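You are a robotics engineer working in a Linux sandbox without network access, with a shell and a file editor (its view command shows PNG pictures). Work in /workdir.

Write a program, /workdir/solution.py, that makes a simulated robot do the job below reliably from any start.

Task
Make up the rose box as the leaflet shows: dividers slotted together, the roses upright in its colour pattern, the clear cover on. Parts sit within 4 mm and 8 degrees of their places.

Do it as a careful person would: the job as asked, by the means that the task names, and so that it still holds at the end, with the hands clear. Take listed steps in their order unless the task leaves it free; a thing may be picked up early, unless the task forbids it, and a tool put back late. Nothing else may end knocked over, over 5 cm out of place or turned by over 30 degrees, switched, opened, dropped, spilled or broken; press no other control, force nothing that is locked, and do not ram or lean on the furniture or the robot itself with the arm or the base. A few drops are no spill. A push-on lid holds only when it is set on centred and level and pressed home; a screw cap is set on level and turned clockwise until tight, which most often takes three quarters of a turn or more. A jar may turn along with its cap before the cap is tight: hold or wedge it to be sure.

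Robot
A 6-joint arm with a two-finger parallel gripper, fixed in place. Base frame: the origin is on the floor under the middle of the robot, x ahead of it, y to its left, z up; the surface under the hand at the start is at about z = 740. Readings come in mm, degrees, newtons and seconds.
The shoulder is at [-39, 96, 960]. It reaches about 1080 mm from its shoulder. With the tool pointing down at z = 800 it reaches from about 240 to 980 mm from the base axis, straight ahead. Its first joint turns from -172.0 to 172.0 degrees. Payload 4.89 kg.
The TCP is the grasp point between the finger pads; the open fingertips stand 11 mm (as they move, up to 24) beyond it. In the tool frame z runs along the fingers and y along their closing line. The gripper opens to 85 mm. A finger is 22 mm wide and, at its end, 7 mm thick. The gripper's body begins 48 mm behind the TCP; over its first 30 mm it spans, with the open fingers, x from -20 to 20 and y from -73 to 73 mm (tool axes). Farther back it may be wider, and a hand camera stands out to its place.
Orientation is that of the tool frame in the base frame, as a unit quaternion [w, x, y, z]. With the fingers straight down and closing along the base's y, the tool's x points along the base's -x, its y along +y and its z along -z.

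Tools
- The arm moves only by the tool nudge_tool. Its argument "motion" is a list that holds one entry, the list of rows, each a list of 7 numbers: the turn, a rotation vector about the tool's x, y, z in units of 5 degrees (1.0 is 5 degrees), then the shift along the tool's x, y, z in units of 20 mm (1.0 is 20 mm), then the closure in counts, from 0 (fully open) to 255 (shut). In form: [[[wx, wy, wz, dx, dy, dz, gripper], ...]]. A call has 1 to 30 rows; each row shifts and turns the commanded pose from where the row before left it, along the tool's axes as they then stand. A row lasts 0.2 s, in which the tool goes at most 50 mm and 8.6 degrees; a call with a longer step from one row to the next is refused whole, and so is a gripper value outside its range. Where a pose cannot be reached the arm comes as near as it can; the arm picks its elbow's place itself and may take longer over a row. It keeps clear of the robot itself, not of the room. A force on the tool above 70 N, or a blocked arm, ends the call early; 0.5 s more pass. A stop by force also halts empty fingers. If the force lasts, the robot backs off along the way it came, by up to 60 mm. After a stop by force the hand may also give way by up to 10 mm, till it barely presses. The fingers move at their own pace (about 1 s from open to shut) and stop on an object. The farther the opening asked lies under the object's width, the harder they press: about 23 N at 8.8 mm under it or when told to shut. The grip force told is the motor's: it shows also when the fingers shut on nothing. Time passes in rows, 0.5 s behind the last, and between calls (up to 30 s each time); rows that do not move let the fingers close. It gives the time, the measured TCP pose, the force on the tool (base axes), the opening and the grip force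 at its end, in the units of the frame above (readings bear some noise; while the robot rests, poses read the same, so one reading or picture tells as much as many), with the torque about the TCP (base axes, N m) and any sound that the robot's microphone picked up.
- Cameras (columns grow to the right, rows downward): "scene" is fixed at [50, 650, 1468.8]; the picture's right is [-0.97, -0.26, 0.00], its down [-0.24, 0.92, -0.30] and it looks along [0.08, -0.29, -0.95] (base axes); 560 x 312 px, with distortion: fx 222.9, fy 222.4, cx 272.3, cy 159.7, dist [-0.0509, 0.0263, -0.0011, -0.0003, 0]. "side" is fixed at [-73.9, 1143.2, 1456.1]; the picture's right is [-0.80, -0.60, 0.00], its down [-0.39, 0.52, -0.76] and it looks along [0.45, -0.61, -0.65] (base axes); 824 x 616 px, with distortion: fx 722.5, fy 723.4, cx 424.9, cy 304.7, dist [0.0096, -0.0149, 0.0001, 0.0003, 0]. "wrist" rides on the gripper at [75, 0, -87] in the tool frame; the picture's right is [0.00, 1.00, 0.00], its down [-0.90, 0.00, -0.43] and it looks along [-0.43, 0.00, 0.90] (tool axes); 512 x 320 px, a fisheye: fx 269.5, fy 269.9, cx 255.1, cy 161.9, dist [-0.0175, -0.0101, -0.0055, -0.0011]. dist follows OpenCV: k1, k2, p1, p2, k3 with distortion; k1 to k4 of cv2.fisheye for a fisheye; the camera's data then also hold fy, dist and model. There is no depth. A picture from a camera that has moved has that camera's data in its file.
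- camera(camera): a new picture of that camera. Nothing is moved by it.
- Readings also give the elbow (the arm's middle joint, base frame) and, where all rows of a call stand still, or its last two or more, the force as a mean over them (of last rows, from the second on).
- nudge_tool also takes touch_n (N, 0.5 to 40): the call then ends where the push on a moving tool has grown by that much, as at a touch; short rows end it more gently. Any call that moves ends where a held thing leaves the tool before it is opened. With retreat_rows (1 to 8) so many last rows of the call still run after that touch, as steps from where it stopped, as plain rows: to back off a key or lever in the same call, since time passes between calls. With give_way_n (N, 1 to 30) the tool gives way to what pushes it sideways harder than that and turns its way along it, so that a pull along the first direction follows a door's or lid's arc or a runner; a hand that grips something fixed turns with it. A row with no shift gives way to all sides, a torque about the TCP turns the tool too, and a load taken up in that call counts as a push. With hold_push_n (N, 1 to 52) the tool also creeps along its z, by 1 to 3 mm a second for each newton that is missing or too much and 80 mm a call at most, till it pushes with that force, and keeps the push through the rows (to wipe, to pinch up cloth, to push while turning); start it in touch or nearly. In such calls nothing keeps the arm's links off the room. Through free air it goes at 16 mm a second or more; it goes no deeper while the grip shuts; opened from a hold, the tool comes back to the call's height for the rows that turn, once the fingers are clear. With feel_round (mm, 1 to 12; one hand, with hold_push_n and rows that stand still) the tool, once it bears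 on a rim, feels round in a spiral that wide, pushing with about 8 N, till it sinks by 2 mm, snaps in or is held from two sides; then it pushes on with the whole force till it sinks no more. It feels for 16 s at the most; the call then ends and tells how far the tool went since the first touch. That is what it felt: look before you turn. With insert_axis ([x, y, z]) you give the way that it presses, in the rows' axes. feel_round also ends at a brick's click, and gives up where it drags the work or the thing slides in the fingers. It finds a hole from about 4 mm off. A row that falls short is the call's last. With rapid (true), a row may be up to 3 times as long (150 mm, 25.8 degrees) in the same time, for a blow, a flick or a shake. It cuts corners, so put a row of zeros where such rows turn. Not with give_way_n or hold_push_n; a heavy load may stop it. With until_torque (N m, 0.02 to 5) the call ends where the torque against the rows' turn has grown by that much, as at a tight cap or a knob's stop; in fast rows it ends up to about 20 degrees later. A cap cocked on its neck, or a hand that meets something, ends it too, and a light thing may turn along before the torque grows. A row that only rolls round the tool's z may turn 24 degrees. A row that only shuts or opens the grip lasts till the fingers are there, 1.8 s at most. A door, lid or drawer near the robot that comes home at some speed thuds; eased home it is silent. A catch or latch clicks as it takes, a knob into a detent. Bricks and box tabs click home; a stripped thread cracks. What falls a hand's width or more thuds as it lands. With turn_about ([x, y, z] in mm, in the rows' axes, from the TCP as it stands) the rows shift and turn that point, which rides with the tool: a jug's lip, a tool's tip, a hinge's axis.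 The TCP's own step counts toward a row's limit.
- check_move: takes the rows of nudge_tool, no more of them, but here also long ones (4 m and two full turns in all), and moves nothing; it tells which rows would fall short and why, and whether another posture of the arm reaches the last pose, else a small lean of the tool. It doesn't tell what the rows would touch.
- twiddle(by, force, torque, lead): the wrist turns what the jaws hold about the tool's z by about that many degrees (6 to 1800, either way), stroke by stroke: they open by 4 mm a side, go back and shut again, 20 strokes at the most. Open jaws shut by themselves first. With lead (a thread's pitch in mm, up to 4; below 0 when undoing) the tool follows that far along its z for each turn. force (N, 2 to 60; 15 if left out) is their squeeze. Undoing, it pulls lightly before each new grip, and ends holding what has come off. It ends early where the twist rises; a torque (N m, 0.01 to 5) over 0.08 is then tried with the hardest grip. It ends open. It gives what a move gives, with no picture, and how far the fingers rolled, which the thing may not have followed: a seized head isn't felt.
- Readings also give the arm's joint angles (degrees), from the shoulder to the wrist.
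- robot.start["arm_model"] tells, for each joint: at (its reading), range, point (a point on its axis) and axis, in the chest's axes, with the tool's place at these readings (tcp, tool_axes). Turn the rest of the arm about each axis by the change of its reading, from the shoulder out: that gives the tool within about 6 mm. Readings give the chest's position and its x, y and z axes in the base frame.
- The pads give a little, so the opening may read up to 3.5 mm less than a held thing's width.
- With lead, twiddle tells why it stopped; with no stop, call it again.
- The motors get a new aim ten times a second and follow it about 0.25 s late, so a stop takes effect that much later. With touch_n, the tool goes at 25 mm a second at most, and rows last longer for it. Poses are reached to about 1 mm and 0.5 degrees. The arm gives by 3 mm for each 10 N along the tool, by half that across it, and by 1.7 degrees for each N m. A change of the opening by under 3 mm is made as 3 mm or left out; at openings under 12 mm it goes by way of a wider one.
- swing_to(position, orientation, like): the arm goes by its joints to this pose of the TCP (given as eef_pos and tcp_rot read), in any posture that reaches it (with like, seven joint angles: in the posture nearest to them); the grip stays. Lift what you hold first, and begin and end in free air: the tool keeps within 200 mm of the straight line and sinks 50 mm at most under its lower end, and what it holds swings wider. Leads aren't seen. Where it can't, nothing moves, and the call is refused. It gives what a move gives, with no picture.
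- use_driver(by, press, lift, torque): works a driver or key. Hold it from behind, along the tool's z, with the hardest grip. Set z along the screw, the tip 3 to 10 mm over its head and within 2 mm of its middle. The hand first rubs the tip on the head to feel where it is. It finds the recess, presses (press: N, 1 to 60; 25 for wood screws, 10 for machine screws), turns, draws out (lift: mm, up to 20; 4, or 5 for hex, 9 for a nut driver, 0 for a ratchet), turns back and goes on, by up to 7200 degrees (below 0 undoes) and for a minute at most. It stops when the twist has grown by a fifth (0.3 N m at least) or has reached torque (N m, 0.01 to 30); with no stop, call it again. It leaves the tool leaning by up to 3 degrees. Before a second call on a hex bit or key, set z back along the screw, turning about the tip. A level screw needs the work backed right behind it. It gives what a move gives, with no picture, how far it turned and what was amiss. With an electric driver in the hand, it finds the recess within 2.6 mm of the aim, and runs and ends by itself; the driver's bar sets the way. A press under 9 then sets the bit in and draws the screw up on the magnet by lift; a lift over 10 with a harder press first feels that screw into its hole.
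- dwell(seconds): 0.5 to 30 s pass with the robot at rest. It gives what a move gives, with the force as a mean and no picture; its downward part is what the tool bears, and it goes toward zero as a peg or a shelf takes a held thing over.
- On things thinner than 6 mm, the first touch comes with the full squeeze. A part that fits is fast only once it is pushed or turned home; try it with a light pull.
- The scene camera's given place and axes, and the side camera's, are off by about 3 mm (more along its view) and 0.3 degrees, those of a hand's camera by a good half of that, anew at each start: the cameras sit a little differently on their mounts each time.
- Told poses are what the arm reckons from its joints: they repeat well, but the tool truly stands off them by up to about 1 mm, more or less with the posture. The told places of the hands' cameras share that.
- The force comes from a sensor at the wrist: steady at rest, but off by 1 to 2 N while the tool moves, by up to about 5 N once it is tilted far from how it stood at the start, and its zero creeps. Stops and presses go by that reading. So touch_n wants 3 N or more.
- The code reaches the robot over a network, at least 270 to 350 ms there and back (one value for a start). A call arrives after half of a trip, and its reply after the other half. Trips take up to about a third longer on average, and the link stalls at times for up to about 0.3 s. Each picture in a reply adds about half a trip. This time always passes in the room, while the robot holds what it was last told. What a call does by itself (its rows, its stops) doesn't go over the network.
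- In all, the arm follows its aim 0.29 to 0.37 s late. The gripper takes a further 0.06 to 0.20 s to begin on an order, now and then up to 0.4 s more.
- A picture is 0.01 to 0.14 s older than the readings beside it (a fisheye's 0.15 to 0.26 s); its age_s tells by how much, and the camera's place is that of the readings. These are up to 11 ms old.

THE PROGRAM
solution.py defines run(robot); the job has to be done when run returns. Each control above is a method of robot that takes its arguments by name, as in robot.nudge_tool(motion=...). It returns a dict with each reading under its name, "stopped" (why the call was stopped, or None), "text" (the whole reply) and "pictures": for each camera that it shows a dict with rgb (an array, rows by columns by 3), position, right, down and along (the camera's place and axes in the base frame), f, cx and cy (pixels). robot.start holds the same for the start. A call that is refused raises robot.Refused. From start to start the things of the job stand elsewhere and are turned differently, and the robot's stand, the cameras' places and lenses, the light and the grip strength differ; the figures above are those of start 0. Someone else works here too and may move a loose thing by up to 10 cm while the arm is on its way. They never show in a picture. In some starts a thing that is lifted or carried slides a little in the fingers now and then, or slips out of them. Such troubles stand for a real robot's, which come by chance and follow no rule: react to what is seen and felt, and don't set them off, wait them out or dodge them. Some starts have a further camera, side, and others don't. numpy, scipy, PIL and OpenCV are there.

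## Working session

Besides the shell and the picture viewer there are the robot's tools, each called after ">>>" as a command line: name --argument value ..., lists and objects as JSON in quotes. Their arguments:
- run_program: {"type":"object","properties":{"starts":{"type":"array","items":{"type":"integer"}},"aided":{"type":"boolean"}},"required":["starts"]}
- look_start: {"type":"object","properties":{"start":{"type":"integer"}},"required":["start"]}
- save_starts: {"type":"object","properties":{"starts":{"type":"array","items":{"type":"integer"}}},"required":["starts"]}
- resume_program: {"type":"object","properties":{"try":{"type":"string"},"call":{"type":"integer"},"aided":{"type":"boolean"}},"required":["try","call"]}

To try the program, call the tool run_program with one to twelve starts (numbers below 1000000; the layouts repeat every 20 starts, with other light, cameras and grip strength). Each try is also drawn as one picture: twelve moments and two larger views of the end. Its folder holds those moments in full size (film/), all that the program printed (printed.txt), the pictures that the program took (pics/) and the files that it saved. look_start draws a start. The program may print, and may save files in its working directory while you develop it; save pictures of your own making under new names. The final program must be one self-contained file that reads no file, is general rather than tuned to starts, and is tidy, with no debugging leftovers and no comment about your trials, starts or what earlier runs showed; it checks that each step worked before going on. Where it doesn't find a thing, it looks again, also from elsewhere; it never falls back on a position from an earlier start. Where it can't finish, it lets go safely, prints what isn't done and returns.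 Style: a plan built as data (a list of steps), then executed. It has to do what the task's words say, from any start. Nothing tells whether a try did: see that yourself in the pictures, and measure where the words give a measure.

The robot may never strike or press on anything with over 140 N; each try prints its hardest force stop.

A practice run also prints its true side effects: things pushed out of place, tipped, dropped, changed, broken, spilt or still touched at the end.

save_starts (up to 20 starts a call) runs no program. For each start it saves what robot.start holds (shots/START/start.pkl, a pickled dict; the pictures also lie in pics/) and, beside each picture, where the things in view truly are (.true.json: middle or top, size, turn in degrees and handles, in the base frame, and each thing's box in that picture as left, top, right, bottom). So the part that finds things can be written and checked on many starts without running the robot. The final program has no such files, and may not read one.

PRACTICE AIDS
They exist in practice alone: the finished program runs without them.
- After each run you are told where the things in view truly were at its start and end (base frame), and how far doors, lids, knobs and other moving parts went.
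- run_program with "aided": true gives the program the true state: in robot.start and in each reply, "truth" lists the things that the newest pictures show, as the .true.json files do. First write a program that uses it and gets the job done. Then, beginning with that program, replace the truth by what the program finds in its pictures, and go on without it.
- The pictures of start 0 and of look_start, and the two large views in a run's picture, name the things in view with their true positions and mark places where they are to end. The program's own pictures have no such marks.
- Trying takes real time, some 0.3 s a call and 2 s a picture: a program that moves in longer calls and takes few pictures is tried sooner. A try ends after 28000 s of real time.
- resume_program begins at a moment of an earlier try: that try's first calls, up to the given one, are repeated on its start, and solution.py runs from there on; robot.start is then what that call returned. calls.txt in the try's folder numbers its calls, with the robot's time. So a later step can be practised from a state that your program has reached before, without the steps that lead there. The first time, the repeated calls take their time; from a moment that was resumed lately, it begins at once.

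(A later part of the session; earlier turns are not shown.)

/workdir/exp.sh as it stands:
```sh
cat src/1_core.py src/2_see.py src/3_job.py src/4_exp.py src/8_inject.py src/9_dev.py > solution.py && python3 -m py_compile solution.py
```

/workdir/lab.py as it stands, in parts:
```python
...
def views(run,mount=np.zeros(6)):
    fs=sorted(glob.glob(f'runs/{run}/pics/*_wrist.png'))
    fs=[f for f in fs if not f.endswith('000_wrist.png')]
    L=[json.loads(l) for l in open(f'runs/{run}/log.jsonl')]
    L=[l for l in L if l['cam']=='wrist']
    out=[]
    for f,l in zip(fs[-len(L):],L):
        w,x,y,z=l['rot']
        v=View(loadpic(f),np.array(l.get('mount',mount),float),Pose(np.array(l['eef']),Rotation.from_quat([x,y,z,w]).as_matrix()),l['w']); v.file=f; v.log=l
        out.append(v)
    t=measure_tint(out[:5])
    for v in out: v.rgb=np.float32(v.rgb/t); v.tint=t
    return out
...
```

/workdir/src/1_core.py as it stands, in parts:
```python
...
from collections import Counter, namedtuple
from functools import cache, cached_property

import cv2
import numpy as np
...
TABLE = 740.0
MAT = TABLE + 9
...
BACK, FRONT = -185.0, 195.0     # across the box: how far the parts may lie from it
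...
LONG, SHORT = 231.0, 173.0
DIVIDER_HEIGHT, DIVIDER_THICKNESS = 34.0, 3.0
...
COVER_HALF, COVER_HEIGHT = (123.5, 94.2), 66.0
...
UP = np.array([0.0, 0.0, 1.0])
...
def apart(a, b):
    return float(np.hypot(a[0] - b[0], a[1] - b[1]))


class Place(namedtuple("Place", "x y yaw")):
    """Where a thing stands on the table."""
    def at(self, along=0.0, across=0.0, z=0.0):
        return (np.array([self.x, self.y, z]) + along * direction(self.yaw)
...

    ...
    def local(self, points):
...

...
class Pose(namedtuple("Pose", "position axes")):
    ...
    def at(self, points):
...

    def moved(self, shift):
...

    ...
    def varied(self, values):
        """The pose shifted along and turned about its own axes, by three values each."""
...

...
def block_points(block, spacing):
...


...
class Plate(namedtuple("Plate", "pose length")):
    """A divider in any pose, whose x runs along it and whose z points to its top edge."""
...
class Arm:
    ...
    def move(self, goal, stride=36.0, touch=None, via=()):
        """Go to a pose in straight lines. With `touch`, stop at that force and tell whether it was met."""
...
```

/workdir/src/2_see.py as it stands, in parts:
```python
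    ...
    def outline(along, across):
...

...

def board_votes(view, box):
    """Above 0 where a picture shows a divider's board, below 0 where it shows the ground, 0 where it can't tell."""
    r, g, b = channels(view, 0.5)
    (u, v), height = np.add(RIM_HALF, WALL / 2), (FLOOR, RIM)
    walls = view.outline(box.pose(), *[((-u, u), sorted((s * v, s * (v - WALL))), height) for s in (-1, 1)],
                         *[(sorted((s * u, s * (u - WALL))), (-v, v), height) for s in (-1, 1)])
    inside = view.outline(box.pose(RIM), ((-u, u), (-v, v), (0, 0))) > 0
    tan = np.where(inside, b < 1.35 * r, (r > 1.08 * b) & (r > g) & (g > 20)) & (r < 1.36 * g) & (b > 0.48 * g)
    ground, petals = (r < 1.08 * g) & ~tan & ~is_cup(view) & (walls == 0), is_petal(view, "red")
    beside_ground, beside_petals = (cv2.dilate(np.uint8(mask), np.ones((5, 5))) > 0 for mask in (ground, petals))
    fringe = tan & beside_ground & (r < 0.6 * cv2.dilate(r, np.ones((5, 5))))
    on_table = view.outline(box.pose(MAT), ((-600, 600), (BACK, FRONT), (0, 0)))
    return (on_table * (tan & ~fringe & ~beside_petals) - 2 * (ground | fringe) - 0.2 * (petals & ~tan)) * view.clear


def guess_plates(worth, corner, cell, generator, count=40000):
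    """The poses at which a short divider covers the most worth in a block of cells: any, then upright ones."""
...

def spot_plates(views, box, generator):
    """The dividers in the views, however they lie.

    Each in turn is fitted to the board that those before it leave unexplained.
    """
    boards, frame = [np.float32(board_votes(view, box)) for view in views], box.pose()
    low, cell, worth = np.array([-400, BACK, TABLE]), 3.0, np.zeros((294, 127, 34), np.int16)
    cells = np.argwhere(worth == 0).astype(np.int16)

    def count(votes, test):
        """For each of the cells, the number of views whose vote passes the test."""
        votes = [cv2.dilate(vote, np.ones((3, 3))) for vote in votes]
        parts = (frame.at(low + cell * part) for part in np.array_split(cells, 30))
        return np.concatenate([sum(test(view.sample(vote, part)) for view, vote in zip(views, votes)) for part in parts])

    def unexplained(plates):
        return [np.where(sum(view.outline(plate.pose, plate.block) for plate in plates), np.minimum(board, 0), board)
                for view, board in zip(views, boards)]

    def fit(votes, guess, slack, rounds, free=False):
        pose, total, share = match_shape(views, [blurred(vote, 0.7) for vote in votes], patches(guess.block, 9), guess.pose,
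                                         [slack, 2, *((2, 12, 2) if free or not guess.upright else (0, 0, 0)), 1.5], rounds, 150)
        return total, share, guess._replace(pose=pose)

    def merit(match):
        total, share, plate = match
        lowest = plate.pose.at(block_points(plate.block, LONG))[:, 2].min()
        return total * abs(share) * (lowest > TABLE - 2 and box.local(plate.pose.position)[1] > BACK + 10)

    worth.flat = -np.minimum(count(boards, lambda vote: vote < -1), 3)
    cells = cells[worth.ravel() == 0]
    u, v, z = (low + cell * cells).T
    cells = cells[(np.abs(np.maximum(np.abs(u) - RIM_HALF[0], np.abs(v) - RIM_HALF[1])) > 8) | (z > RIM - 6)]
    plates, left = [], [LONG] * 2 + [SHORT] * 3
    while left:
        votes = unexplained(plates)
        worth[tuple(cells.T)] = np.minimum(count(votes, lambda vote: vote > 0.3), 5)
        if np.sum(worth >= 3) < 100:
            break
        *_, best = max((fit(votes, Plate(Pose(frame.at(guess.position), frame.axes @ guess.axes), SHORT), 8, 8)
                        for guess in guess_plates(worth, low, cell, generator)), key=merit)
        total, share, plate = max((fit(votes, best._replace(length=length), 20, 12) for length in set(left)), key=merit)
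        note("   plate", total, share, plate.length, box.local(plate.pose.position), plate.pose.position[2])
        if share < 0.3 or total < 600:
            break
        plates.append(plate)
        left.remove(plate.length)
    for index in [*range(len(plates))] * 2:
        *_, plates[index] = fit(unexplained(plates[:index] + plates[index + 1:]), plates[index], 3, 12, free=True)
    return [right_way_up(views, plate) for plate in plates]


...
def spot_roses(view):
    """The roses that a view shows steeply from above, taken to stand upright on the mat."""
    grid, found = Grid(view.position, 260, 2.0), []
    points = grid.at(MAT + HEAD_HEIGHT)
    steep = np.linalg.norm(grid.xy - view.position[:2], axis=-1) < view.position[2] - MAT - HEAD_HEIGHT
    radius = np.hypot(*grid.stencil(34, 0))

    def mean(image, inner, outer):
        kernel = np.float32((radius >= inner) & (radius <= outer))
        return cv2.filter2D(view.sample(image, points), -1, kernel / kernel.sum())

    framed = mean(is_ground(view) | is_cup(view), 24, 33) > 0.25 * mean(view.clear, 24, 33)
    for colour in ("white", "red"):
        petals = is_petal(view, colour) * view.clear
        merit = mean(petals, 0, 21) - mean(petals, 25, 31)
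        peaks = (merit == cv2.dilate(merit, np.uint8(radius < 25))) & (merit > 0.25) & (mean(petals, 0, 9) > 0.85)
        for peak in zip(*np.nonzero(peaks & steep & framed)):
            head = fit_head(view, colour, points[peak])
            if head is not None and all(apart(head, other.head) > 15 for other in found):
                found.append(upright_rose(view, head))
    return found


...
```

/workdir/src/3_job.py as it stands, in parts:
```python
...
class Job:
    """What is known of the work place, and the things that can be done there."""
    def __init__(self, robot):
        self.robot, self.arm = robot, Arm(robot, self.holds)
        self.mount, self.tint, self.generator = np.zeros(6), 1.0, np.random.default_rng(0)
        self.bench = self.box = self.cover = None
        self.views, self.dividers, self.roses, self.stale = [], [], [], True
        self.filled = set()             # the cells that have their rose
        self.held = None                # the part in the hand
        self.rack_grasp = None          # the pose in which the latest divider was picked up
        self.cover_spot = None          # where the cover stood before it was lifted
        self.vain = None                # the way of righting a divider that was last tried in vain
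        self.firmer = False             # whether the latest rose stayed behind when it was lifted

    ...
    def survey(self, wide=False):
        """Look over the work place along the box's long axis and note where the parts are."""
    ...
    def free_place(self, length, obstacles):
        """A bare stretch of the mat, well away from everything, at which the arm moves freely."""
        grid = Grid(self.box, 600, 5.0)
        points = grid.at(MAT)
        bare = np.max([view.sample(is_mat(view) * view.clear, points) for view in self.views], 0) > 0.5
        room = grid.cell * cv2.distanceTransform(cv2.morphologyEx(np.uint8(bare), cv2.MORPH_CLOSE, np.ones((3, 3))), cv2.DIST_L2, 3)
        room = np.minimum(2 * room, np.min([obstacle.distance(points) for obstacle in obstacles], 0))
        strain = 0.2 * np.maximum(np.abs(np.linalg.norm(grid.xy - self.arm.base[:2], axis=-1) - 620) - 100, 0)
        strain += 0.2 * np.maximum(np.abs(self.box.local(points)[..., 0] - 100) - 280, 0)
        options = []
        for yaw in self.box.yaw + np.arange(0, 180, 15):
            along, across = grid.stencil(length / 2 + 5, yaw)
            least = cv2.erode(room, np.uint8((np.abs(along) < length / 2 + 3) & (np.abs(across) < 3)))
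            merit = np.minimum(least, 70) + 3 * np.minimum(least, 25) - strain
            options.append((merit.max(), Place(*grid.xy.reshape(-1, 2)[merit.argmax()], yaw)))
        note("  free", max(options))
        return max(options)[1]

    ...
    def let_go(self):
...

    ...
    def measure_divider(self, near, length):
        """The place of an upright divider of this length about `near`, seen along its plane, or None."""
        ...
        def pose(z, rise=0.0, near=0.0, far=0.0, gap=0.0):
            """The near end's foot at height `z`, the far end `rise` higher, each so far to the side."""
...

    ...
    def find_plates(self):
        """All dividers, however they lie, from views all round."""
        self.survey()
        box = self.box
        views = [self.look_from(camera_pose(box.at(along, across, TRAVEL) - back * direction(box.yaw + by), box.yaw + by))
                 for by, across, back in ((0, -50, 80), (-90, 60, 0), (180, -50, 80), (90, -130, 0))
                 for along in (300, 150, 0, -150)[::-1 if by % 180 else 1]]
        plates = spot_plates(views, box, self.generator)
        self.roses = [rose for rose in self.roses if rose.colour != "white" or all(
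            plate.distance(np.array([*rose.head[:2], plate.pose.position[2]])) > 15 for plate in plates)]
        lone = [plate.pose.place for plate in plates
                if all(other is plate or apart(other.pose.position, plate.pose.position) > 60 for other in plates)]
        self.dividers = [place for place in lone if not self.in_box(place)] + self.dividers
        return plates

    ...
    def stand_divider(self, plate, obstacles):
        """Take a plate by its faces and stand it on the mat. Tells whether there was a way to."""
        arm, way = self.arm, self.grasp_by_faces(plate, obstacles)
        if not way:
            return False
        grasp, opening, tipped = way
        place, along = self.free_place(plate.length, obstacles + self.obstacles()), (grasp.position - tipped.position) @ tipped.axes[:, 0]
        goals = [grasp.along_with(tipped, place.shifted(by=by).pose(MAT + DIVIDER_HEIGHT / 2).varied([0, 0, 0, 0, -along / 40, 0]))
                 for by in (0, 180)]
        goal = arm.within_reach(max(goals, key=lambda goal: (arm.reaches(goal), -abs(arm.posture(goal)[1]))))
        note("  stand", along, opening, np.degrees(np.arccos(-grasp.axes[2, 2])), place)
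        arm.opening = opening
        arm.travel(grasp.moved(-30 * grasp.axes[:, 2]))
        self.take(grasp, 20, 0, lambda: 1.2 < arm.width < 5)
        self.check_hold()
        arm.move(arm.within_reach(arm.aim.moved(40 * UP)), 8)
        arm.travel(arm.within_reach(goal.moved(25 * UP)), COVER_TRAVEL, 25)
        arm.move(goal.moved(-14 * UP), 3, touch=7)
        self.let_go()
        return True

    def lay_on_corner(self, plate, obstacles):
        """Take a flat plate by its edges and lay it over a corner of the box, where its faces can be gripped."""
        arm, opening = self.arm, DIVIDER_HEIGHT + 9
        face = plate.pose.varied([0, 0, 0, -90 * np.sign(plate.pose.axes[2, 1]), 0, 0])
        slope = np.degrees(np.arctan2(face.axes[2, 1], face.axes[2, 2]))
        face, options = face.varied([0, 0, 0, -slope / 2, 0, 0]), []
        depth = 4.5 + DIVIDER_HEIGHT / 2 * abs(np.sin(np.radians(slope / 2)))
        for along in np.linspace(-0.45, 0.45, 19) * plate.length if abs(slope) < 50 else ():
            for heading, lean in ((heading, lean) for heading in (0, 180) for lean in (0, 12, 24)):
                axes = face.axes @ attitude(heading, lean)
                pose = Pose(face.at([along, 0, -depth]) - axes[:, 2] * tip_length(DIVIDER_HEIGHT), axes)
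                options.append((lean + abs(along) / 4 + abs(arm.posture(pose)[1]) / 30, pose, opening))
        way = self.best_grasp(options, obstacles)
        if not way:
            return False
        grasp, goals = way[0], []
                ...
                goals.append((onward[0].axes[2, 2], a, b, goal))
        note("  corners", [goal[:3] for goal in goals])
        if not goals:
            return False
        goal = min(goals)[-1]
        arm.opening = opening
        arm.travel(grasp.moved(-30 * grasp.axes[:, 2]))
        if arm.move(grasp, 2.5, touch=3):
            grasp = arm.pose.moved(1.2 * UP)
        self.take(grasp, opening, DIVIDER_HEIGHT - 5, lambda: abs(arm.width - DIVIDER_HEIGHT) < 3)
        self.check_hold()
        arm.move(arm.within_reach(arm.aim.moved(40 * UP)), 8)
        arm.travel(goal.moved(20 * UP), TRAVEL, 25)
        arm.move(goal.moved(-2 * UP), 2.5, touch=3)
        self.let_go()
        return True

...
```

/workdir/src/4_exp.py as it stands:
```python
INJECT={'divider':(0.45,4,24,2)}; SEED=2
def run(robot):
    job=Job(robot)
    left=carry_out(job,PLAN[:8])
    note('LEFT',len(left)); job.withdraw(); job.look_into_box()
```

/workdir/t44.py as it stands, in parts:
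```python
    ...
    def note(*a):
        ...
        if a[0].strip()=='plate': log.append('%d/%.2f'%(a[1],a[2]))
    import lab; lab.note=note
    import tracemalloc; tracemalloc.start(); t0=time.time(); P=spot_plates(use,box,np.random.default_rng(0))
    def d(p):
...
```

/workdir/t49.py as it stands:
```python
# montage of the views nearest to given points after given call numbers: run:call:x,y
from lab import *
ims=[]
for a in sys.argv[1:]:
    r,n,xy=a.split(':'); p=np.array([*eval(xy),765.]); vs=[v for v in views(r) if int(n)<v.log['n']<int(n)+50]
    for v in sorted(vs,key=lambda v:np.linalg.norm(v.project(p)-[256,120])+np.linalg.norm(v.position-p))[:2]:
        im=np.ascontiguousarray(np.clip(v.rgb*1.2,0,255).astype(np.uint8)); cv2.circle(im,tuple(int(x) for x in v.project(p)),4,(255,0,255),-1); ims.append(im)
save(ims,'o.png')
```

View /workdir/o.png

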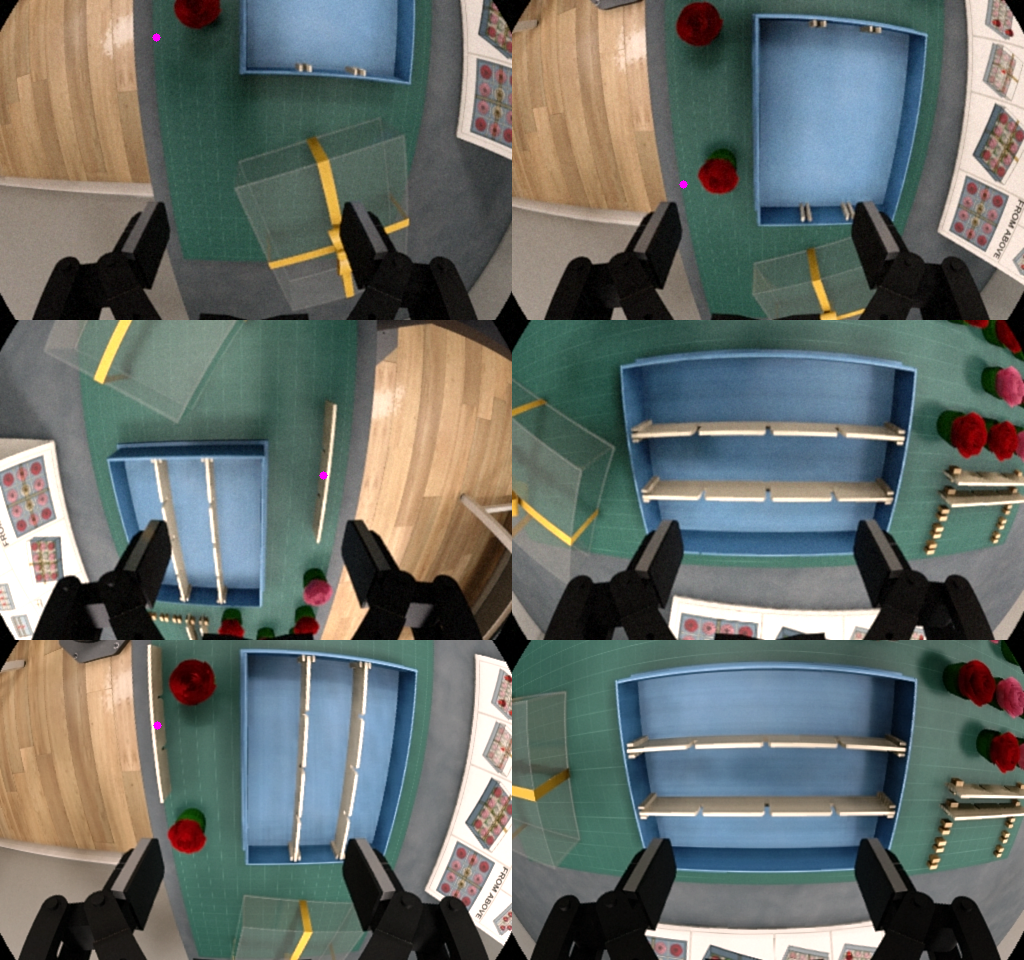

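```bash
cd /workdir && sed -i "s|fs=sorted(glob.glob(f'runs/{run}/pics/\*_wrist.png'))|fs=sorted(glob.glob(f'runs/{run}/pics/*_wrist.png'),key=lambda f:int(f.split('/')[-1].split('_')[0]))|; s|if not f.endswith('000_wrist.png')|if not f.endswith('/000_wrist.png')|" lab.py && ls runs/027_start181/pics/*wrist.png | wc -l; grep -c wrist runs/027_start181/log.jsonl; python3 t49.py 027_start181:148:773,-79 027_start182:30:581,710
```

```text
458
457
```

View /workdir/o.png

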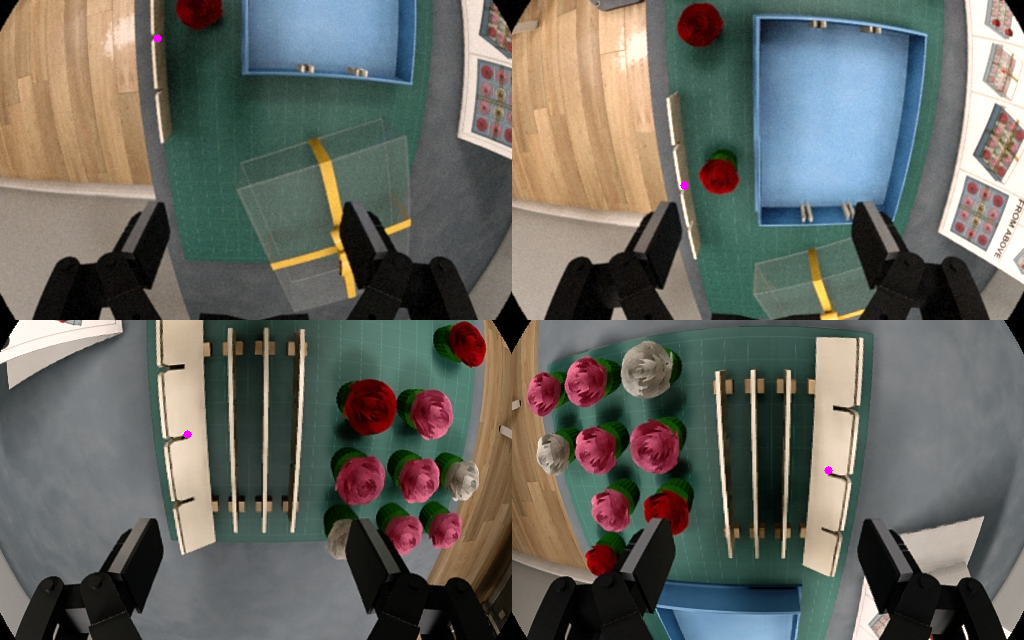

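```bash
cd /workdir && python3 - <<'EOF'
def sub(path,*pairs):
    s=open(path).read()
    for a,b in pairs:
        assert s.count(a)==1,(s.count(a),a)
        s=s.replace(a,b)
    open(path,'w').write(s)
open('ed.py','w').write('''def sub(path,*pairs):
    s=open(path).read()
    for a,b in pairs:
        assert s.count(a)==1,(s.count(a),a)
        s=s.replace(a,b)
    open(path,'w').write(s)
''')
sub('src/2_see.py',
("def board_votes(view, box):","def board_votes(view, box, cover):"),
("""    on_table = view.outline(box.pose(MAT), ((-600, 600), (BACK, FRONT), (0, 0)))
""","""    on_table = view.outline(box.pose(MAT), ((-600, 600), (BACK, FRONT), (0, 0)))
    if cover:
        on_table *= 1 - view.outline(cover.pose(MAT), [(-half, half) for half in COVER_HALF] + [(0, COVER_HEIGHT)])
"""),
("""def spot_plates(views, box, generator):
    \"\"\"The dividers in the views, however they lie.
""","""def spot_plates(views, box, cover, known, generator):
    \"\"\"The dividers in the views besides the known ones, however they lie.
"""),
("board_votes(view, box)) for","board_votes(view, box, cover)) for"),
("""        return [np.where(sum(view.outline(plate.pose, plate.block) for plate in plates), np.minimum(board, 0), board)
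""","""        return [np.where(sum(view.outline(plate.pose, plate.block) for plate in known + plates), np.minimum(board, 0), board)
"""),
("""    plates, left = [], [LONG] * 2 + [SHORT] * 3
    while left:
""","""    plates = []
    while left := Counter({LONG: 2, SHORT: 3}) - Counter(plate.length for plate in known + plates):
"""),
("for length in set(left)), key=merit)","for length in left), key=merit)"),
("""        if share < 0.3 or total < 600:
            break
        plates.append(plate)
        left.remove(plate.length)
""","""        if total < (300 if plate.upright else 2000) or share < (0.15 if plate.upright else 0.4):
            break
        plates.append(plate)
"""))
sub('src/3_job.py',
("""        self.vain = None                # the way""","""        self.stood = []                 # fallen dividers that are seen to stand again
        self.vain = None                # the way"""),
("""upright on the mat.\"\"\"
        for _ in range(8):""","""upright on the mat.\"\"\"
        self.stood = []
        for _ in range(8):"""),
("""((0, -50, 80), (-90, 60, 0), (180, -50, 80), (90, -130, 0))
                 for along in (300, 150, 0, -150)[::-1 if by % 180 else 1]]
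        plates = spot_plates(views, box, self.generator)
""","""((-90, 60, 0), (0, 140, 80), (0, -50, 80), (90, -175, 0), (180, -50, 80))
                 for along in (300, 150, 0, -150)[::-1 if across in (140, -175) else 1]]
        plates = self.stood + spot_plates(views, box, self.cover, self.stood, self.generator)
"""),
("""        arm.move(goal.moved(-14 * UP), 3, touch=7)
        self.let_go()
""","""        arm.move(goal.moved(-14 * UP), 3, touch=7)
        self.let_go()
        seen = self.measure_divider(place, plate.length)
        if seen and apart(seen, place) < 40:
            self.stood.append(Plate(seen.pose(MAT + DIVIDER_HEIGHT / 2), plate.length))
"""),
("""        face, options = face.varied([0, 0, 0, -slope / 2, 0, 0]), []
        depth = 4.5 + DIVIDER_HEIGHT / 2 * abs(np.sin(np.radians(slope / 2)))
""","""        eased = slope if abs(slope) < 12 else slope / 2
        face, options = face.varied([0, 0, 0, -eased, 0, 0]), []
        depth = 4.5 + DIVIDER_HEIGHT / 2 * abs(np.sin(np.radians(eased)))
"""),
("grasp = arm.pose.moved(1.2 * UP)","grasp = arm.pose.moved(0.7 * UP)"),
("""        strain += 0.2 * np.maximum(np.abs(self.box.local(points)[..., 0] - 100) - 280, 0)
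""","""        strain += np.maximum(np.abs(self.bench.local(points) - (100, 20)) - (280, 140), 0) @ (0.2, 3)
"""))
s=open('exp_scen.py').read()
s=s.replace("def run(robot):\n    job=Job(robot);","def run(robot):\n    try: run1(robot)\n    except Setback as e: print('prelude',str(e)[:50])\ndef run1(robot):\n    job=Job(robot);")
s=s[:s.index("KINDS=[")]+"KINDS=['mat','mat','mat','lean','leanshort','blocks']; FULL=0\n"
open('src/4_exp.py','w').write(s); open('exp_scen.py','w').write(s)
s=open('t44.py').read().replace("spot_plates(use,box,np","spot_plates(use,box,COV,[],np").replace("    import lab;","    c=re.findall(r'^survey.*\\) P\\((.*?)\\) \\d+ ',open(f'runs/{r}/dev.txt').read(),re.M); COV=Place(*map(float,c[0].split(','))) if c else None\n    import lab;").replace("[-16:]","[-(16 if r<'028' else 20):]")
open('t44.py','w').write(s)
EOF
python3 t44.py 024_start143:0 027_start186:2 > a.txt & python3 t44.py 027_start182:0 027_start182:1; wait; cat a.txt; sh exp.sh
```

```text
182:0 56s 81MB L(285,-106,772|0,63) s(286,-14,767|0,2) s(285,-67,766|0,-3) s(285,-40,767|0,-2) L(71,-201,740|0,65)
182:1 51s 81MB L(286,-106,771|1,-62) s(286,-67,767|0,3) s(287,-13,767|1,-2) s(286,-39,767|0,2) 1024/0.38
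143:0 55s 81MB L(285,-109,764|-1,-83) s(285,-15,767|0,0) s(286,-68,769|1,1) s(285,-41,767|0,1) 343/0.14
186:2 46s 81MB L(-3,29,771|0,0) L(1,-29,772|0,-3) s(288,-14,767|0,1) s(286,-40,767|0,1) 1706/0.58
```

```bash
cd /workdir && python3 - <<'EOF'
from ed import sub
sub('src/2_see.py',
("""        total, share, plate = max((fit(votes, best._replace(length=length), 20, 12) for length in left), key=merit)
        note("   plate", total, share, plate.length, box.local(plate.pose.position), plate.pose.position[2])
        if total < (300 if plate.upright else 2000) or share < (0.15 if plate.upright else 0.4):
            break
        plates.append(plate)
""","""        worthiness, plate = max((fit(votes, best._replace(length=length), 20, 12) for length in left), key=itemgetter(0))
        note("   plate", worthiness, 0, plate.length, box.local(plate.pose.position), plate.pose.position[2])
        if worthiness < (50 if plate.upright else 1200):
            break
        plates.append(plate)
"""),
("""        return total, share, guess._replace(pose=pose)

    def merit(match):
        total, share, plate = match
        lowest = plate.pose.at(block_points(plate.block, LONG))[:, 2].min()
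        return total * abs(share) * (lowest > TABLE - 2 and box.local(plate.pose.position)[1] > BACK + 10)
""","""        possible = pose.at(block_points(guess.block, LONG))[:, 2].min() > TABLE - 2 and box.local(pose.position)[1] > BACK + 10
        return total * abs(share) * possible, guess._replace(pose=pose)
"""),
("        *_, best = max((fit(","        _, best = max((fit("),
("for guess in guess_plates(worth, low, cell, generator)), key=merit)","for guess in guess_plates(worth, low, cell, generator)), key=itemgetter(0))"),
("        *_, plates[index] = fit(","        _, plates[index] = fit("),
("    def fit(votes, guess, slack, rounds, free=False):\n","    def fit(votes, guess, slack, rounds, free=False):\n        \"\"\"The merit of the best plate near a guess, and that plate; an upright one stays so unless it is free.\"\"\"\n"))
s=open('src/2_see.py').read().replace('worthiness','merit'); open('src/2_see.py','w').write(s)
sub('src/1_core.py',("from functools import cache, cached_property\n","from functools import cache, cached_property\nfrom operator import itemgetter\n"))
EOF
python3 t44.py 024_start143:0 > a.txt & python3 t44.py 027_start182:0; wait; cat a.txt; sh exp.sh
```

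```text
182:0 45s 81MB L(285,-106,772|0,63) s(286,-14,767|0,2) s(285,-67,766|0,-3) s(285,-40,767|0,-2) 0/0.00
143:0 48s 81MB L(285,-109,764|-1,-83) s(285,-15,767|0,0) s(286,-68,769|1,1) s(285,-41,767|0,1) 46/0.00
```

>>> run_program --starts '[200,201,202,203,204,207,213,216]'

```text
start 200: the program ran to its end; ended at 63 s after 31 calls; force stops 0; side effects: roses short is still touched; picture: runs/028_start200/film.png
truly, at the start (base frame, mm): long divider middle [518.0, 710.0, 766.0], turned -90.0 degrees; long divider middle [544.0, 710.0, 766.0], turned -90.0 degrees; short divider middle [440.0, 710.0, 766.0], turned -90.0 degrees; short divider middle [466.0, 710.0, 766.0], turned -90.0 degrees; short divider middle [492.0, 710.0, 766.0], turned -90.0 degrees; red paper rose middle [260.0, 529.0, 777.0], turned -12.0 degrees; pink paper rose middle [386.0, 741.0, 777.0], turned -90.0 degrees; pink paper rose middle [314.0, 876.0, 760.0], turned 29.0 degrees; red paper rose middle [386.0, 617.0, 777.0], turned -90.0 degrees; pink paper rose middle [324.0, 679.0, 777.0], turned -90.0 degrees; white paper rose middle [262.0, 741.0, 777.0], turned -90.0 degrees; white paper rose middle [386.0, 803.0, 777.0], turned -90.0 degrees; pink paper rose middle [261.0, 645.0, 777.0], turned 107.0 degrees; red paper rose middle [386.0, 679.0, 777.0], turned -90.0 degrees; pink paper rose middle [263.0, 414.0, 777.0], turned -28.0 degrees; pink paper rose middle [262.0, 803.0, 777.0], turned -90.0 degrees
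truly, at the end (base frame, mm): long divider middle [518.0, 710.0, 766.0], turned -90.0 degrees; long divider middle [544.0, 710.0, 766.0], turned -90.0 degrees; short divider middle [536.0, 711.0, 797.0], turned -90.0 degrees; short divider middle [466.0, 710.0, 766.0], turned -90.0 degrees; short divider middle [492.0, 710.0, 766.0], turned -90.0 degrees; red paper rose middle [260.0, 529.0, 777.0], turned -12.0 degrees; pink paper rose middle [386.0, 741.0, 777.0], turned -90.0 degrees; pink paper rose middle [314.0, 876.0, 760.0], turned 29.0 degrees; red paper rose middle [386.0, 617.0, 777.0], turned -90.0 degrees; pink paper rose middle [324.0, 679.0, 777.0], turned -90.0 degrees; white paper rose middle [262.0, 741.0, 777.0], turned -90.0 degrees; white paper rose middle [386.0, 803.0, 777.0], turned -90.0 degrees; pink paper rose middle [261.0, 645.0, 777.0], turned 107.0 degrees; red paper rose middle [386.0, 679.0, 777.0], turned -90.0 degrees; pink paper rose middle [263.0, 414.0, 777.0], turned -28.0 degrees; pink paper rose middle [262.0, 803.0, 777.0], turned -90.0 degrees
prelude the arm doesn't get to its pose

start 201: the program ran to its end; ended at 54 s after 29 calls; force stops 0; side effects: roses short is still touched; picture: runs/028_start201/film.png
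truly, at the start (base frame, mm): long divider middle [713.0, 373.0, 766.0], turned -45.0 degrees; long divider middle [731.0, 392.0, 766.0], turned -45.0 degrees; short divider middle [658.0, 318.0, 766.0], turned -45.0 degrees; short divider middle [676.0, 337.0, 766.0], turned -45.0 degrees; short divider middle [694.0, 355.0, 766.0], turned -45.0 degrees; red paper rose middle [554.0, 170.0, 777.0], turned -45.0 degrees; pink paper rose middle [598.0, 302.0, 777.0], turned -45.0 degrees; pink paper rose middle [510.0, 302.0, 777.0], turned -45.0 degrees; red paper rose middle [790.0, -23.0, 777.0], turned 130.0 degrees; pink paper rose middle [615.0, 197.0, 777.0], turned -46.0 degrees; white paper rose middle [510.0, 214.0, 777.0], turned -45.0 degrees; white paper rose middle [554.0, 346.0, 777.0], turned -45.0 degrees; pink paper rose middle [598.0, 127.0, 777.0], turned -45.0 degrees; red paper rose middle [641.0, 258.0, 777.0], turned -45.0 degrees; pink paper rose middle [554.0, 258.0, 777.0], turned -45.0 degrees; pink paper rose middle [450.0, 255.0, 777.0], turned 145.0 degrees
truly, at the end (base frame, mm): long divider middle [713.0, 373.0, 766.0], turned -45.0 degrees; long divider middle [732.0, 392.0, 766.0], turned -45.0 degrees; short divider middle [726.0, 386.0, 797.0], turned -45.0 degrees; short divider middle [676.0, 337.0, 766.0], turned -45.0 degrees; short divider middle [694.0, 355.0, 766.0], turned -45.0 degrees; red paper rose middle [554.0, 170.0, 777.0], turned -45.0 degrees; pink paper rose middle [598.0, 302.0, 777.0], turned -45.0 degrees; pink paper rose middle [510.0, 302.0, 777.0], turned -45.0 degrees; red paper rose middle [790.0, -23.0, 777.0], turned 130.0 degrees; pink paper rose middle [615.0, 197.0, 777.0], turned -46.0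 degrees; white paper rose middle [510.0, 214.0, 777.0], turned -45.0 degrees; white paper rose middle [554.0, 346.0, 777.0], turned -45.0 degrees; pink paper rose middle [598.0, 127.0, 777.0], turned -45.0 degrees; red paper rose middle [641.0, 258.0, 777.0], turned -45.0 degrees; pink paper rose middle [554.0, 258.0, 777.0], turned -45.0 degrees; pink paper rose middle [450.0, 255.0, 777.0], turned 145.0 degrees
prelude the arm doesn't get to its pose

start 202: the program ran to its end; ended at 2068 s after 894 calls; force stops 0; side effects: none; picture: runs/028_start202/film.png
truly, at the start (base frame, mm): long divider middle [568.0, 710.0, 766.0], turned -90.0 degrees; long divider middle [594.0, 710.0, 766.0], turned -90.0 degrees; short divider middle [490.0, 710.0, 766.0], turned -90.0 degrees; short divider middle [516.0, 710.0, 766.0], turned -90.0 degrees; short divider middle [542.0, 710.0, 766.0], turned -90.0 degrees; red paper rose middle [302.0, 527.0, 777.0], turned 176.0 degrees; pink paper rose middle [436.0, 741.0, 777.0], turned -90.0 degrees; pink paper rose middle [374.0, 803.0, 777.0], turned -90.0 degrees; red paper rose middle [304.0, 325.0, 777.0], turned -29.0 degrees; pink paper rose middle [374.0, 679.0, 777.0], turned -90.0 degrees; white paper rose middle [312.0, 741.0, 777.0], turned -90.0 degrees; white paper rose middle [436.0, 803.0, 777.0], turned -90.0 degrees; pink paper rose middle [282.0, 434.0, 777.0], turned -143.0 degrees; red paper rose middle [436.0, 679.0, 777.0], turned -90.0 degrees; pink paper rose middle [374.0, 741.0, 777.0], turned -90.0 degrees; pink paper rose middle [312.0, 803.0, 777.0], turned -90.0 degrees
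truly, at the end (base frame, mm): long divider middle [568.0, 710.0, 766.0], turned -90.0 degrees; long divider middle [653.0, 295.0, 741.0], turned -92.0 degrees; short divider middle [490.0, 710.0, 766.0], turned -90.0 degrees; short divider middle [516.0, 710.0, 766.0], turned -90.0 degrees; short divider middle [542.0, 710.0, 766.0], turned -90.0 degrees; red paper rose middle [302.0, 527.0, 777.0], turned 176.0 degrees; pink paper rose middle [436.0, 741.0, 777.0], turned -90.0 degrees; pink paper rose middle [374.0, 803.0, 777.0], turned -90.0 degrees; red paper rose middle [304.0, 325.0, 777.0], turned -29.0 degrees; pink paper rose middle [374.0, 679.0, 777.0], turned -90.0 degrees; white paper rose middle [312.0, 741.0, 777.0], turned -90.0 degrees; white paper rose middle [436.0, 803.0, 777.0], turned -90.0 degrees; pink paper rose middle [282.0, 434.0, 777.0], turned -143.0 degrees; red paper rose middle [436.0, 679.0, 777.0], turned -90.0 degrees; pink paper rose middle [374.0, 741.0, 777.0], turned -90.0 degrees; pink paper rose middle [312.0, 803.0, 777.0], turned -90.0 degrees
stand fallen dividers up: the fallen divider doesn't come to stand
stand fallen dividers up: the part isn't in the fingers
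stand fallen dividers up: the part isn't in the fingers
stand fallen dividers up: the part isn't in the fingers
stand fallen dividers up: the fallen divider can't be got at

start 203: the program ran to its end; ended at 1863 s after 905 calls; force stops 0; side effects: none; picture: runs/028_start203/film.png
truly, at the start (base frame, mm): long divider middle [518.0, 710.0, 766.0], turned -90.0 degrees; long divider middle [544.0, 710.0, 766.0], turned -90.0 degrees; short divider middle [440.0, 710.0, 766.0], turned -90.0 degrees; short divider middle [466.0, 710.0, 766.0], turned -90.0 degrees; short divider middle [492.0, 710.0, 766.0], turned -90.0 degrees; red paper rose middle [262.0, 679.0, 777.0], turned -90.0 degrees; pink paper rose middle [386.0, 741.0, 777.0], turned -90.0 degrees; pink paper rose middle [326.0, 828.0, 777.0], turned 9.0 degrees; red paper rose middle [386.0, 617.0, 777.0], turned -90.0 degrees; pink paper rose middle [324.0, 679.0, 777.0], turned -90.0 degrees; white paper rose middle [262.0, 741.0, 777.0], turned -90.0 degrees; white paper rose middle [386.0, 803.0, 777.0], turned -90.0 degrees; pink paper rose middle [253.0, 518.0, 777.0], turned 40.0 degrees; red paper rose middle [386.0, 679.0, 777.0], turned -90.0 degrees; pink paper rose middle [324.0, 741.0, 777.0], turned -90.0 degrees; pink paper rose middle [262.0, 803.0, 777.0], turned -90.0 degrees
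truly, at the end (base frame, mm): long divider middle [454.0, 424.0, 771.0], turned -90.0 degrees; long divider middle [396.0, 425.0, 771.0], turned -90.0 degrees; short divider middle [603.0, 327.0, 741.0], turned -90.0 degrees; short divider middle [424.0, 366.0, 771.0], turned 180.0 degrees; short divider middle [425.0, 425.0, 771.0], turned 180.0 degrees; red paper rose middle [262.0, 679.0, 777.0], turned -90.0 degrees; pink paper rose middle [386.0, 741.0, 777.0], turned -90.0 degrees; pink paper rose middle [326.0, 828.0, 777.0], turned 9.0 degrees; red paper rose middle [386.0, 617.0, 777.0], turned -90.0 degrees; pink paper rose middle [324.0, 679.0, 777.0], turned -90.0 degrees; white paper rose middle [262.0, 741.0, 777.0], turned -90.0 degrees; white paper rose middle [386.0, 803.0, 777.0], turned -90.0 degrees; pink paper rose middle [253.0, 518.0, 777.0], turned 40.0 degrees; red paper rose middle [386.0, 679.0, 777.0], turned -90.0 degrees; pink paper rose middle [324.0, 741.0, 777.0], turned -90.0 degrees; pink paper rose middle [262.0, 803.0, 777.0], turned -90.0 degrees
slot in a short divider: the part isn't to be seen
stand fallen dividers up: the fallen divider can't be got at
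stand fallen dividers up: the part isn't in the fingers
stand fallen dividers up: the fallen divider can't be got at
stand fallen dividers up: the fallen divider can't be got at
stand fallen dividers up: the fallen divider can't be got at

start 204: the program ran to its end; ended at 2339 s after 1085 calls; force stops 0; side effects: none; picture: runs/028_start204/film.png
truly, at the start (base frame, mm): long divider middle [518.0, 710.0, 766.0], turned -90.0 degrees; long divider middle [544.0, 710.0, 766.0], turned -90.0 degrees; short divider middle [440.0, 710.0, 766.0], turned -90.0 degrees; short divider middle [466.0, 710.0, 766.0], turned -90.0 degrees; short divider middle [492.0, 710.0, 766.0], turned -90.0 degrees; red paper rose middle [262.0, 679.0, 777.0], turned -90.0 degrees; pink paper rose middle [386.0, 741.0, 777.0], turned -90.0 degrees; pink paper rose middle [324.0, 803.0, 777.0], turned -90.0 degrees; red paper rose middle [254.0, 432.0, 777.0], turned 100.0 degrees; pink paper rose middle [324.0, 679.0, 777.0], turned -90.0 degrees; white paper rose middle [262.0, 741.0, 777.0], turned -90.0 degrees; white paper rose middle [386.0, 803.0, 777.0], turned -90.0 degrees; pink paper rose middle [262.0, 617.0, 777.0], turned -90.0 degrees; red paper rose middle [386.0, 679.0, 777.0], turned -90.0 degrees; pink paper rose middle [324.0, 741.0, 777.0], turned -90.0 degrees; pink paper rose middle [262.0, 803.0, 777.0], turned -90.0 degrees
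truly, at the end (base frame, mm): long divider middle [518.0, 710.0, 766.0], turned -90.0 degrees; long divider middle [355.0, 327.0, 793.0], turned -45.0 degrees; short divider middle [440.0, 710.0, 766.0], turned -90.0 degrees; short divider middle [466.0, 710.0, 766.0], turned -90.0 degrees; short divider middle [492.0, 710.0, 766.0], turned -90.0 degrees; red paper rose middle [262.0, 679.0, 777.0], turned -90.0 degrees; pink paper rose middle [386.0, 741.0, 777.0], turned -90.0 degrees; pink paper rose middle [324.0, 803.0, 777.0], turned -90.0 degrees; red paper rose middle [284.0, 476.0, 777.0], turned 91.0 degrees; pink paper rose middle [324.0, 679.0, 777.0], turned -90.0 degrees; white paper rose middle [262.0, 741.0, 777.0], turned -90.0 degrees; white paper rose middle [386.0, 803.0, 777.0], turned -90.0 degrees; pink paper rose middle [262.0, 617.0, 777.0], turned -90.0 degrees; red paper rose middle [386.0, 679.0, 777.0], turned -90.0 degrees; pink paper rose middle [324.0, 741.0, 777.0], turned -90.0 degrees; pink paper rose middle [262.0, 803.0, 777.0], turned -90.0 degrees
stand fallen dividers up: the arm doesn't get to its pose
stand fallen dividers up: the arm doesn't get to its pose
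stand fallen dividers up: the arm doesn't get to its pose
stand fallen dividers up: the arm doesn't get to its pose
stand fallen dividers up: the arm doesn't get to its pose

start 207: the program ran to its end; ended at 1856 s after 858 calls; force stops 0; side effects: none; picture: runs/028_start207/film.png
truly, at the start (base frame, mm): long divider middle [518.0, 710.0, 766.0], turned -90.0 degrees; long divider middle [544.0, 710.0, 766.0], turned -90.0 degrees; short divider middle [440.0, 710.0, 766.0], turned -90.0 degrees; short divider middle [466.0, 710.0, 766.0], turned -90.0 degrees; short divider middle [492.0, 710.0, 766.0], turned -90.0 degrees; red paper rose middle [274.0, 460.0, 777.0], turned -140.0 degrees; pink paper rose middle [386.0, 741.0, 777.0], turned -90.0 degrees; pink paper rose middle [236.0, 549.0, 777.0], turned -55.0 degrees; red paper rose middle [386.0, 617.0, 777.0], turned -90.0 degrees; pink paper rose middle [308.0, 678.0, 777.0], turned 163.0 degrees; white paper rose middle [262.0, 741.0, 777.0], turned -90.0 degrees; white paper rose middle [386.0, 803.0, 777.0], turned -90.0 degrees; pink paper rose middle [262.0, 617.0, 777.0], turned -90.0 degrees; red paper rose middle [386.0, 679.0, 777.0], turned -90.0 degrees; pink paper rose middle [324.0, 741.0, 777.0], turned -90.0 degrees; pink paper rose middle [262.0, 803.0, 777.0], turned -90.0 degrees
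truly, at the end (base frame, mm): long divider middle [451.0, 424.0, 771.0], turned -90.0 degrees; long divider middle [393.0, 424.0, 771.0], turned -90.0 degrees; short divider middle [422.0, 481.0, 771.0], turned 0.0 degrees; short divider middle [422.0, 366.0, 771.0], turned -180.0 degrees; short divider middle [422.0, 424.0, 771.0], turned -180.0 degrees; red paper rose middle [274.0, 460.0, 777.0], turned -140.0 degrees; pink paper rose middle [386.0, 741.0, 777.0], turned -90.0 degrees; pink paper rose middle [236.0, 549.0, 777.0], turned -55.0 degrees; red paper rose middle [386.0, 617.0, 777.0], turned -90.0 degrees; pink paper rose middle [308.0, 678.0, 777.0], turned 163.0 degrees; white paper rose middle [262.0, 741.0, 777.0], turned -90.0 degrees; white paper rose middle [386.0, 803.0, 777.0], turned -90.0 degrees; pink paper rose middle [262.0, 617.0, 777.0], turned -90.0 degrees; red paper rose middle [386.0, 679.0, 777.0], turned -90.0 degrees; pink paper rose middle [324.0, 741.0, 777.0], turned -90.0 degrees; pink paper rose middle [262.0, 803.0, 777.0], turned -90.0 degrees
stand fallen dividers up: the arm doesn't get to its pose
stand fallen dividers up: the arm doesn't get to its pose
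stand fallen dividers up: the arm doesn't get to its pose

start 213: the program ran to its end; ended at 787 s after 357 calls; force stops 0; side effects: none; picture: runs/028_start213/film.png
truly, at the start (base frame, mm): long divider middle [518.0, 710.0, 766.0], turned -90.0 degrees; long divider middle [544.0, 710.0, 766.0], turned -90.0 degrees; short divider middle [440.0, 710.0, 766.0], turned -90.0 degrees; short divider middle [466.0, 710.0, 766.0], turned -90.0 degrees; short divider middle [492.0, 710.0, 766.0], turned -90.0 degrees; red paper rose middle [262.0, 679.0, 777.0], turned -90.0 degrees; pink paper rose middle [386.0, 741.0, 777.0], turned -90.0 degrees; pink paper rose middle [324.0, 803.0, 777.0], turned -90.0 degrees; red paper rose middle [398.0, 667.0, 777.0], turned 162.0 degrees; pink paper rose middle [263.0, 470.0, 777.0], turned -101.0 degrees; white paper rose middle [262.0, 741.0, 777.0], turned -90.0 degrees; white paper rose middle [386.0, 803.0, 777.0], turned -90.0 degrees; pink paper rose middle [241.0, 575.0, 777.0], turned -29.0 degrees; red paper rose middle [249.0, 361.0, 777.0], turned 150.0 degrees; pink paper rose middle [324.0, 741.0, 777.0], turned -90.0 degrees; pink paper rose middle [262.0, 803.0, 777.0], turned -90.0 degrees
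truly, at the end (base frame, mm): long divider middle [518.0, 710.0, 766.0], turned -90.0 degrees; long divider middle [544.0, 710.0, 766.0], turned -90.0 degrees; short divider middle [432.0, 711.0, 762.0], turned -90.0 degrees; short divider middle [465.0, 710.0, 766.0], turned -90.0 degrees; short divider middle [492.0, 710.0, 766.0], turned -90.0 degrees; red paper rose middle [262.0, 679.0, 777.0], turned -90.0 degrees; pink paper rose middle [386.0, 741.0, 777.0], turned -90.0 degrees; pink paper rose middle [324.0, 803.0, 777.0], turned -90.0 degrees; red paper rose middle [398.0, 667.0, 777.0], turned 162.0 degrees; pink paper rose middle [263.0, 470.0, 777.0], turned -101.0 degrees; white paper rose middle [262.0, 741.0, 777.0], turned -90.0 degrees; white paper rose middle [386.0, 803.0, 777.0], turned -90.0 degrees; pink paper rose middle [241.0, 575.0, 777.0], turned -29.0 degrees; red paper rose middle [249.0, 361.0, 777.0], turned 150.0 degrees; pink paper rose middle [324.0, 741.0, 777.0], turned -90.0 degrees; pink paper rose middle [262.0, 803.0, 777.0], turned -90.0 degrees
stand fallen dividers up: the fallen divider can't be got at
stand fallen dividers up: the fallen divider can't be got at
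stand fallen dividers up: the fallen divider can't be got at
stand fallen dividers up: the fallen divider can't be got at
stand fallen dividers up: the fallen divider can't be got at

start 216: the program ran to its end; ended at 1868 s after 860 calls; force stops 0; side effects: none; picture: runs/028_start216/film.png
truly, at the start (base frame, mm): long divider middle [340.0, 568.0, 766.0], turned 0.0 degrees; long divider middle [340.0, 594.0, 766.0], turned 0.0 degrees; short divider middle [340.0, 490.0, 766.0], turned 0.0 degrees; short divider middle [340.0, 516.0, 766.0], turned 0.0 degrees; short divider middle [340.0, 542.0, 766.0], turned 0.0 degrees; red paper rose middle [371.0, 312.0, 777.0], turned 0.0 degrees; pink paper rose middle [309.0, 436.0, 777.0], turned 0.0 degrees; pink paper rose middle [247.0, 374.0, 777.0], turned 0.0 degrees; red paper rose middle [433.0, 436.0, 777.0], turned 0.0 degrees; pink paper rose middle [541.0, 296.0, 777.0], turned 115.0 degrees; white paper rose middle [309.0, 312.0, 777.0], turned 0.0 degrees; white paper rose middle [247.0, 436.0, 777.0], turned 0.0 degrees; pink paper rose middle [774.0, 289.0, 777.0], turned 104.0 degrees; red paper rose middle [371.0, 436.0, 777.0], turned 0.0 degrees; pink paper rose middle [309.0, 374.0, 777.0], turned 0.0 degrees; pink paper rose middle [247.0, 312.0, 777.0], turned 0.0 degrees
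truly, at the end (base frame, mm): long divider middle [334.0, 487.0, 766.0], turned 6.0 degrees; long divider middle [332.0, 513.0, 766.0], turned 6.0 degrees; short divider middle [344.0, 422.0, 771.0], turned 6.0 degrees; short divider middle [340.0, 436.0, 766.0], turned 6.0 degrees; short divider middle [337.0, 462.0, 766.0], turned 6.0 degrees; red paper rose middle [392.0, 237.0, 777.0], turned 6.0 degrees; pink paper rose middle [317.0, 354.0, 777.0], turned 6.0 degrees; pink paper rose middle [262.0, 285.0, 777.0], turned 6.0 degrees; red paper rose middle [441.0, 366.0, 777.0], turned 6.0 degrees; pink paper rose middle [563.0, 238.0, 777.0], turned 121.0 degrees; white paper rose middle [330.0, 230.0, 777.0], turned 6.0 degrees; white paper rose middle [256.0, 347.0, 777.0], turned 6.0 degrees; pink paper rose middle [795.0, 256.0, 777.0], turned 110.0 degrees; red paper rose middle [379.0, 360.0, 777.0], turned 6.0 degrees; pink paper rose middle [324.0, 292.0, 777.0], turned 6.0 degrees; pink paper rose middle [269.0, 224.0, 777.0], turned 6.0 degrees
stand fallen dividers up: the part isn't in the fingers
stand fallen dividers up: the part isn't in the fingers
stand fallen dividers up: the part isn't in the fingers
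stand fallen dividers up: the part isn't in the fingers
stand fallen dividers up: the part isn't in the fingers
```

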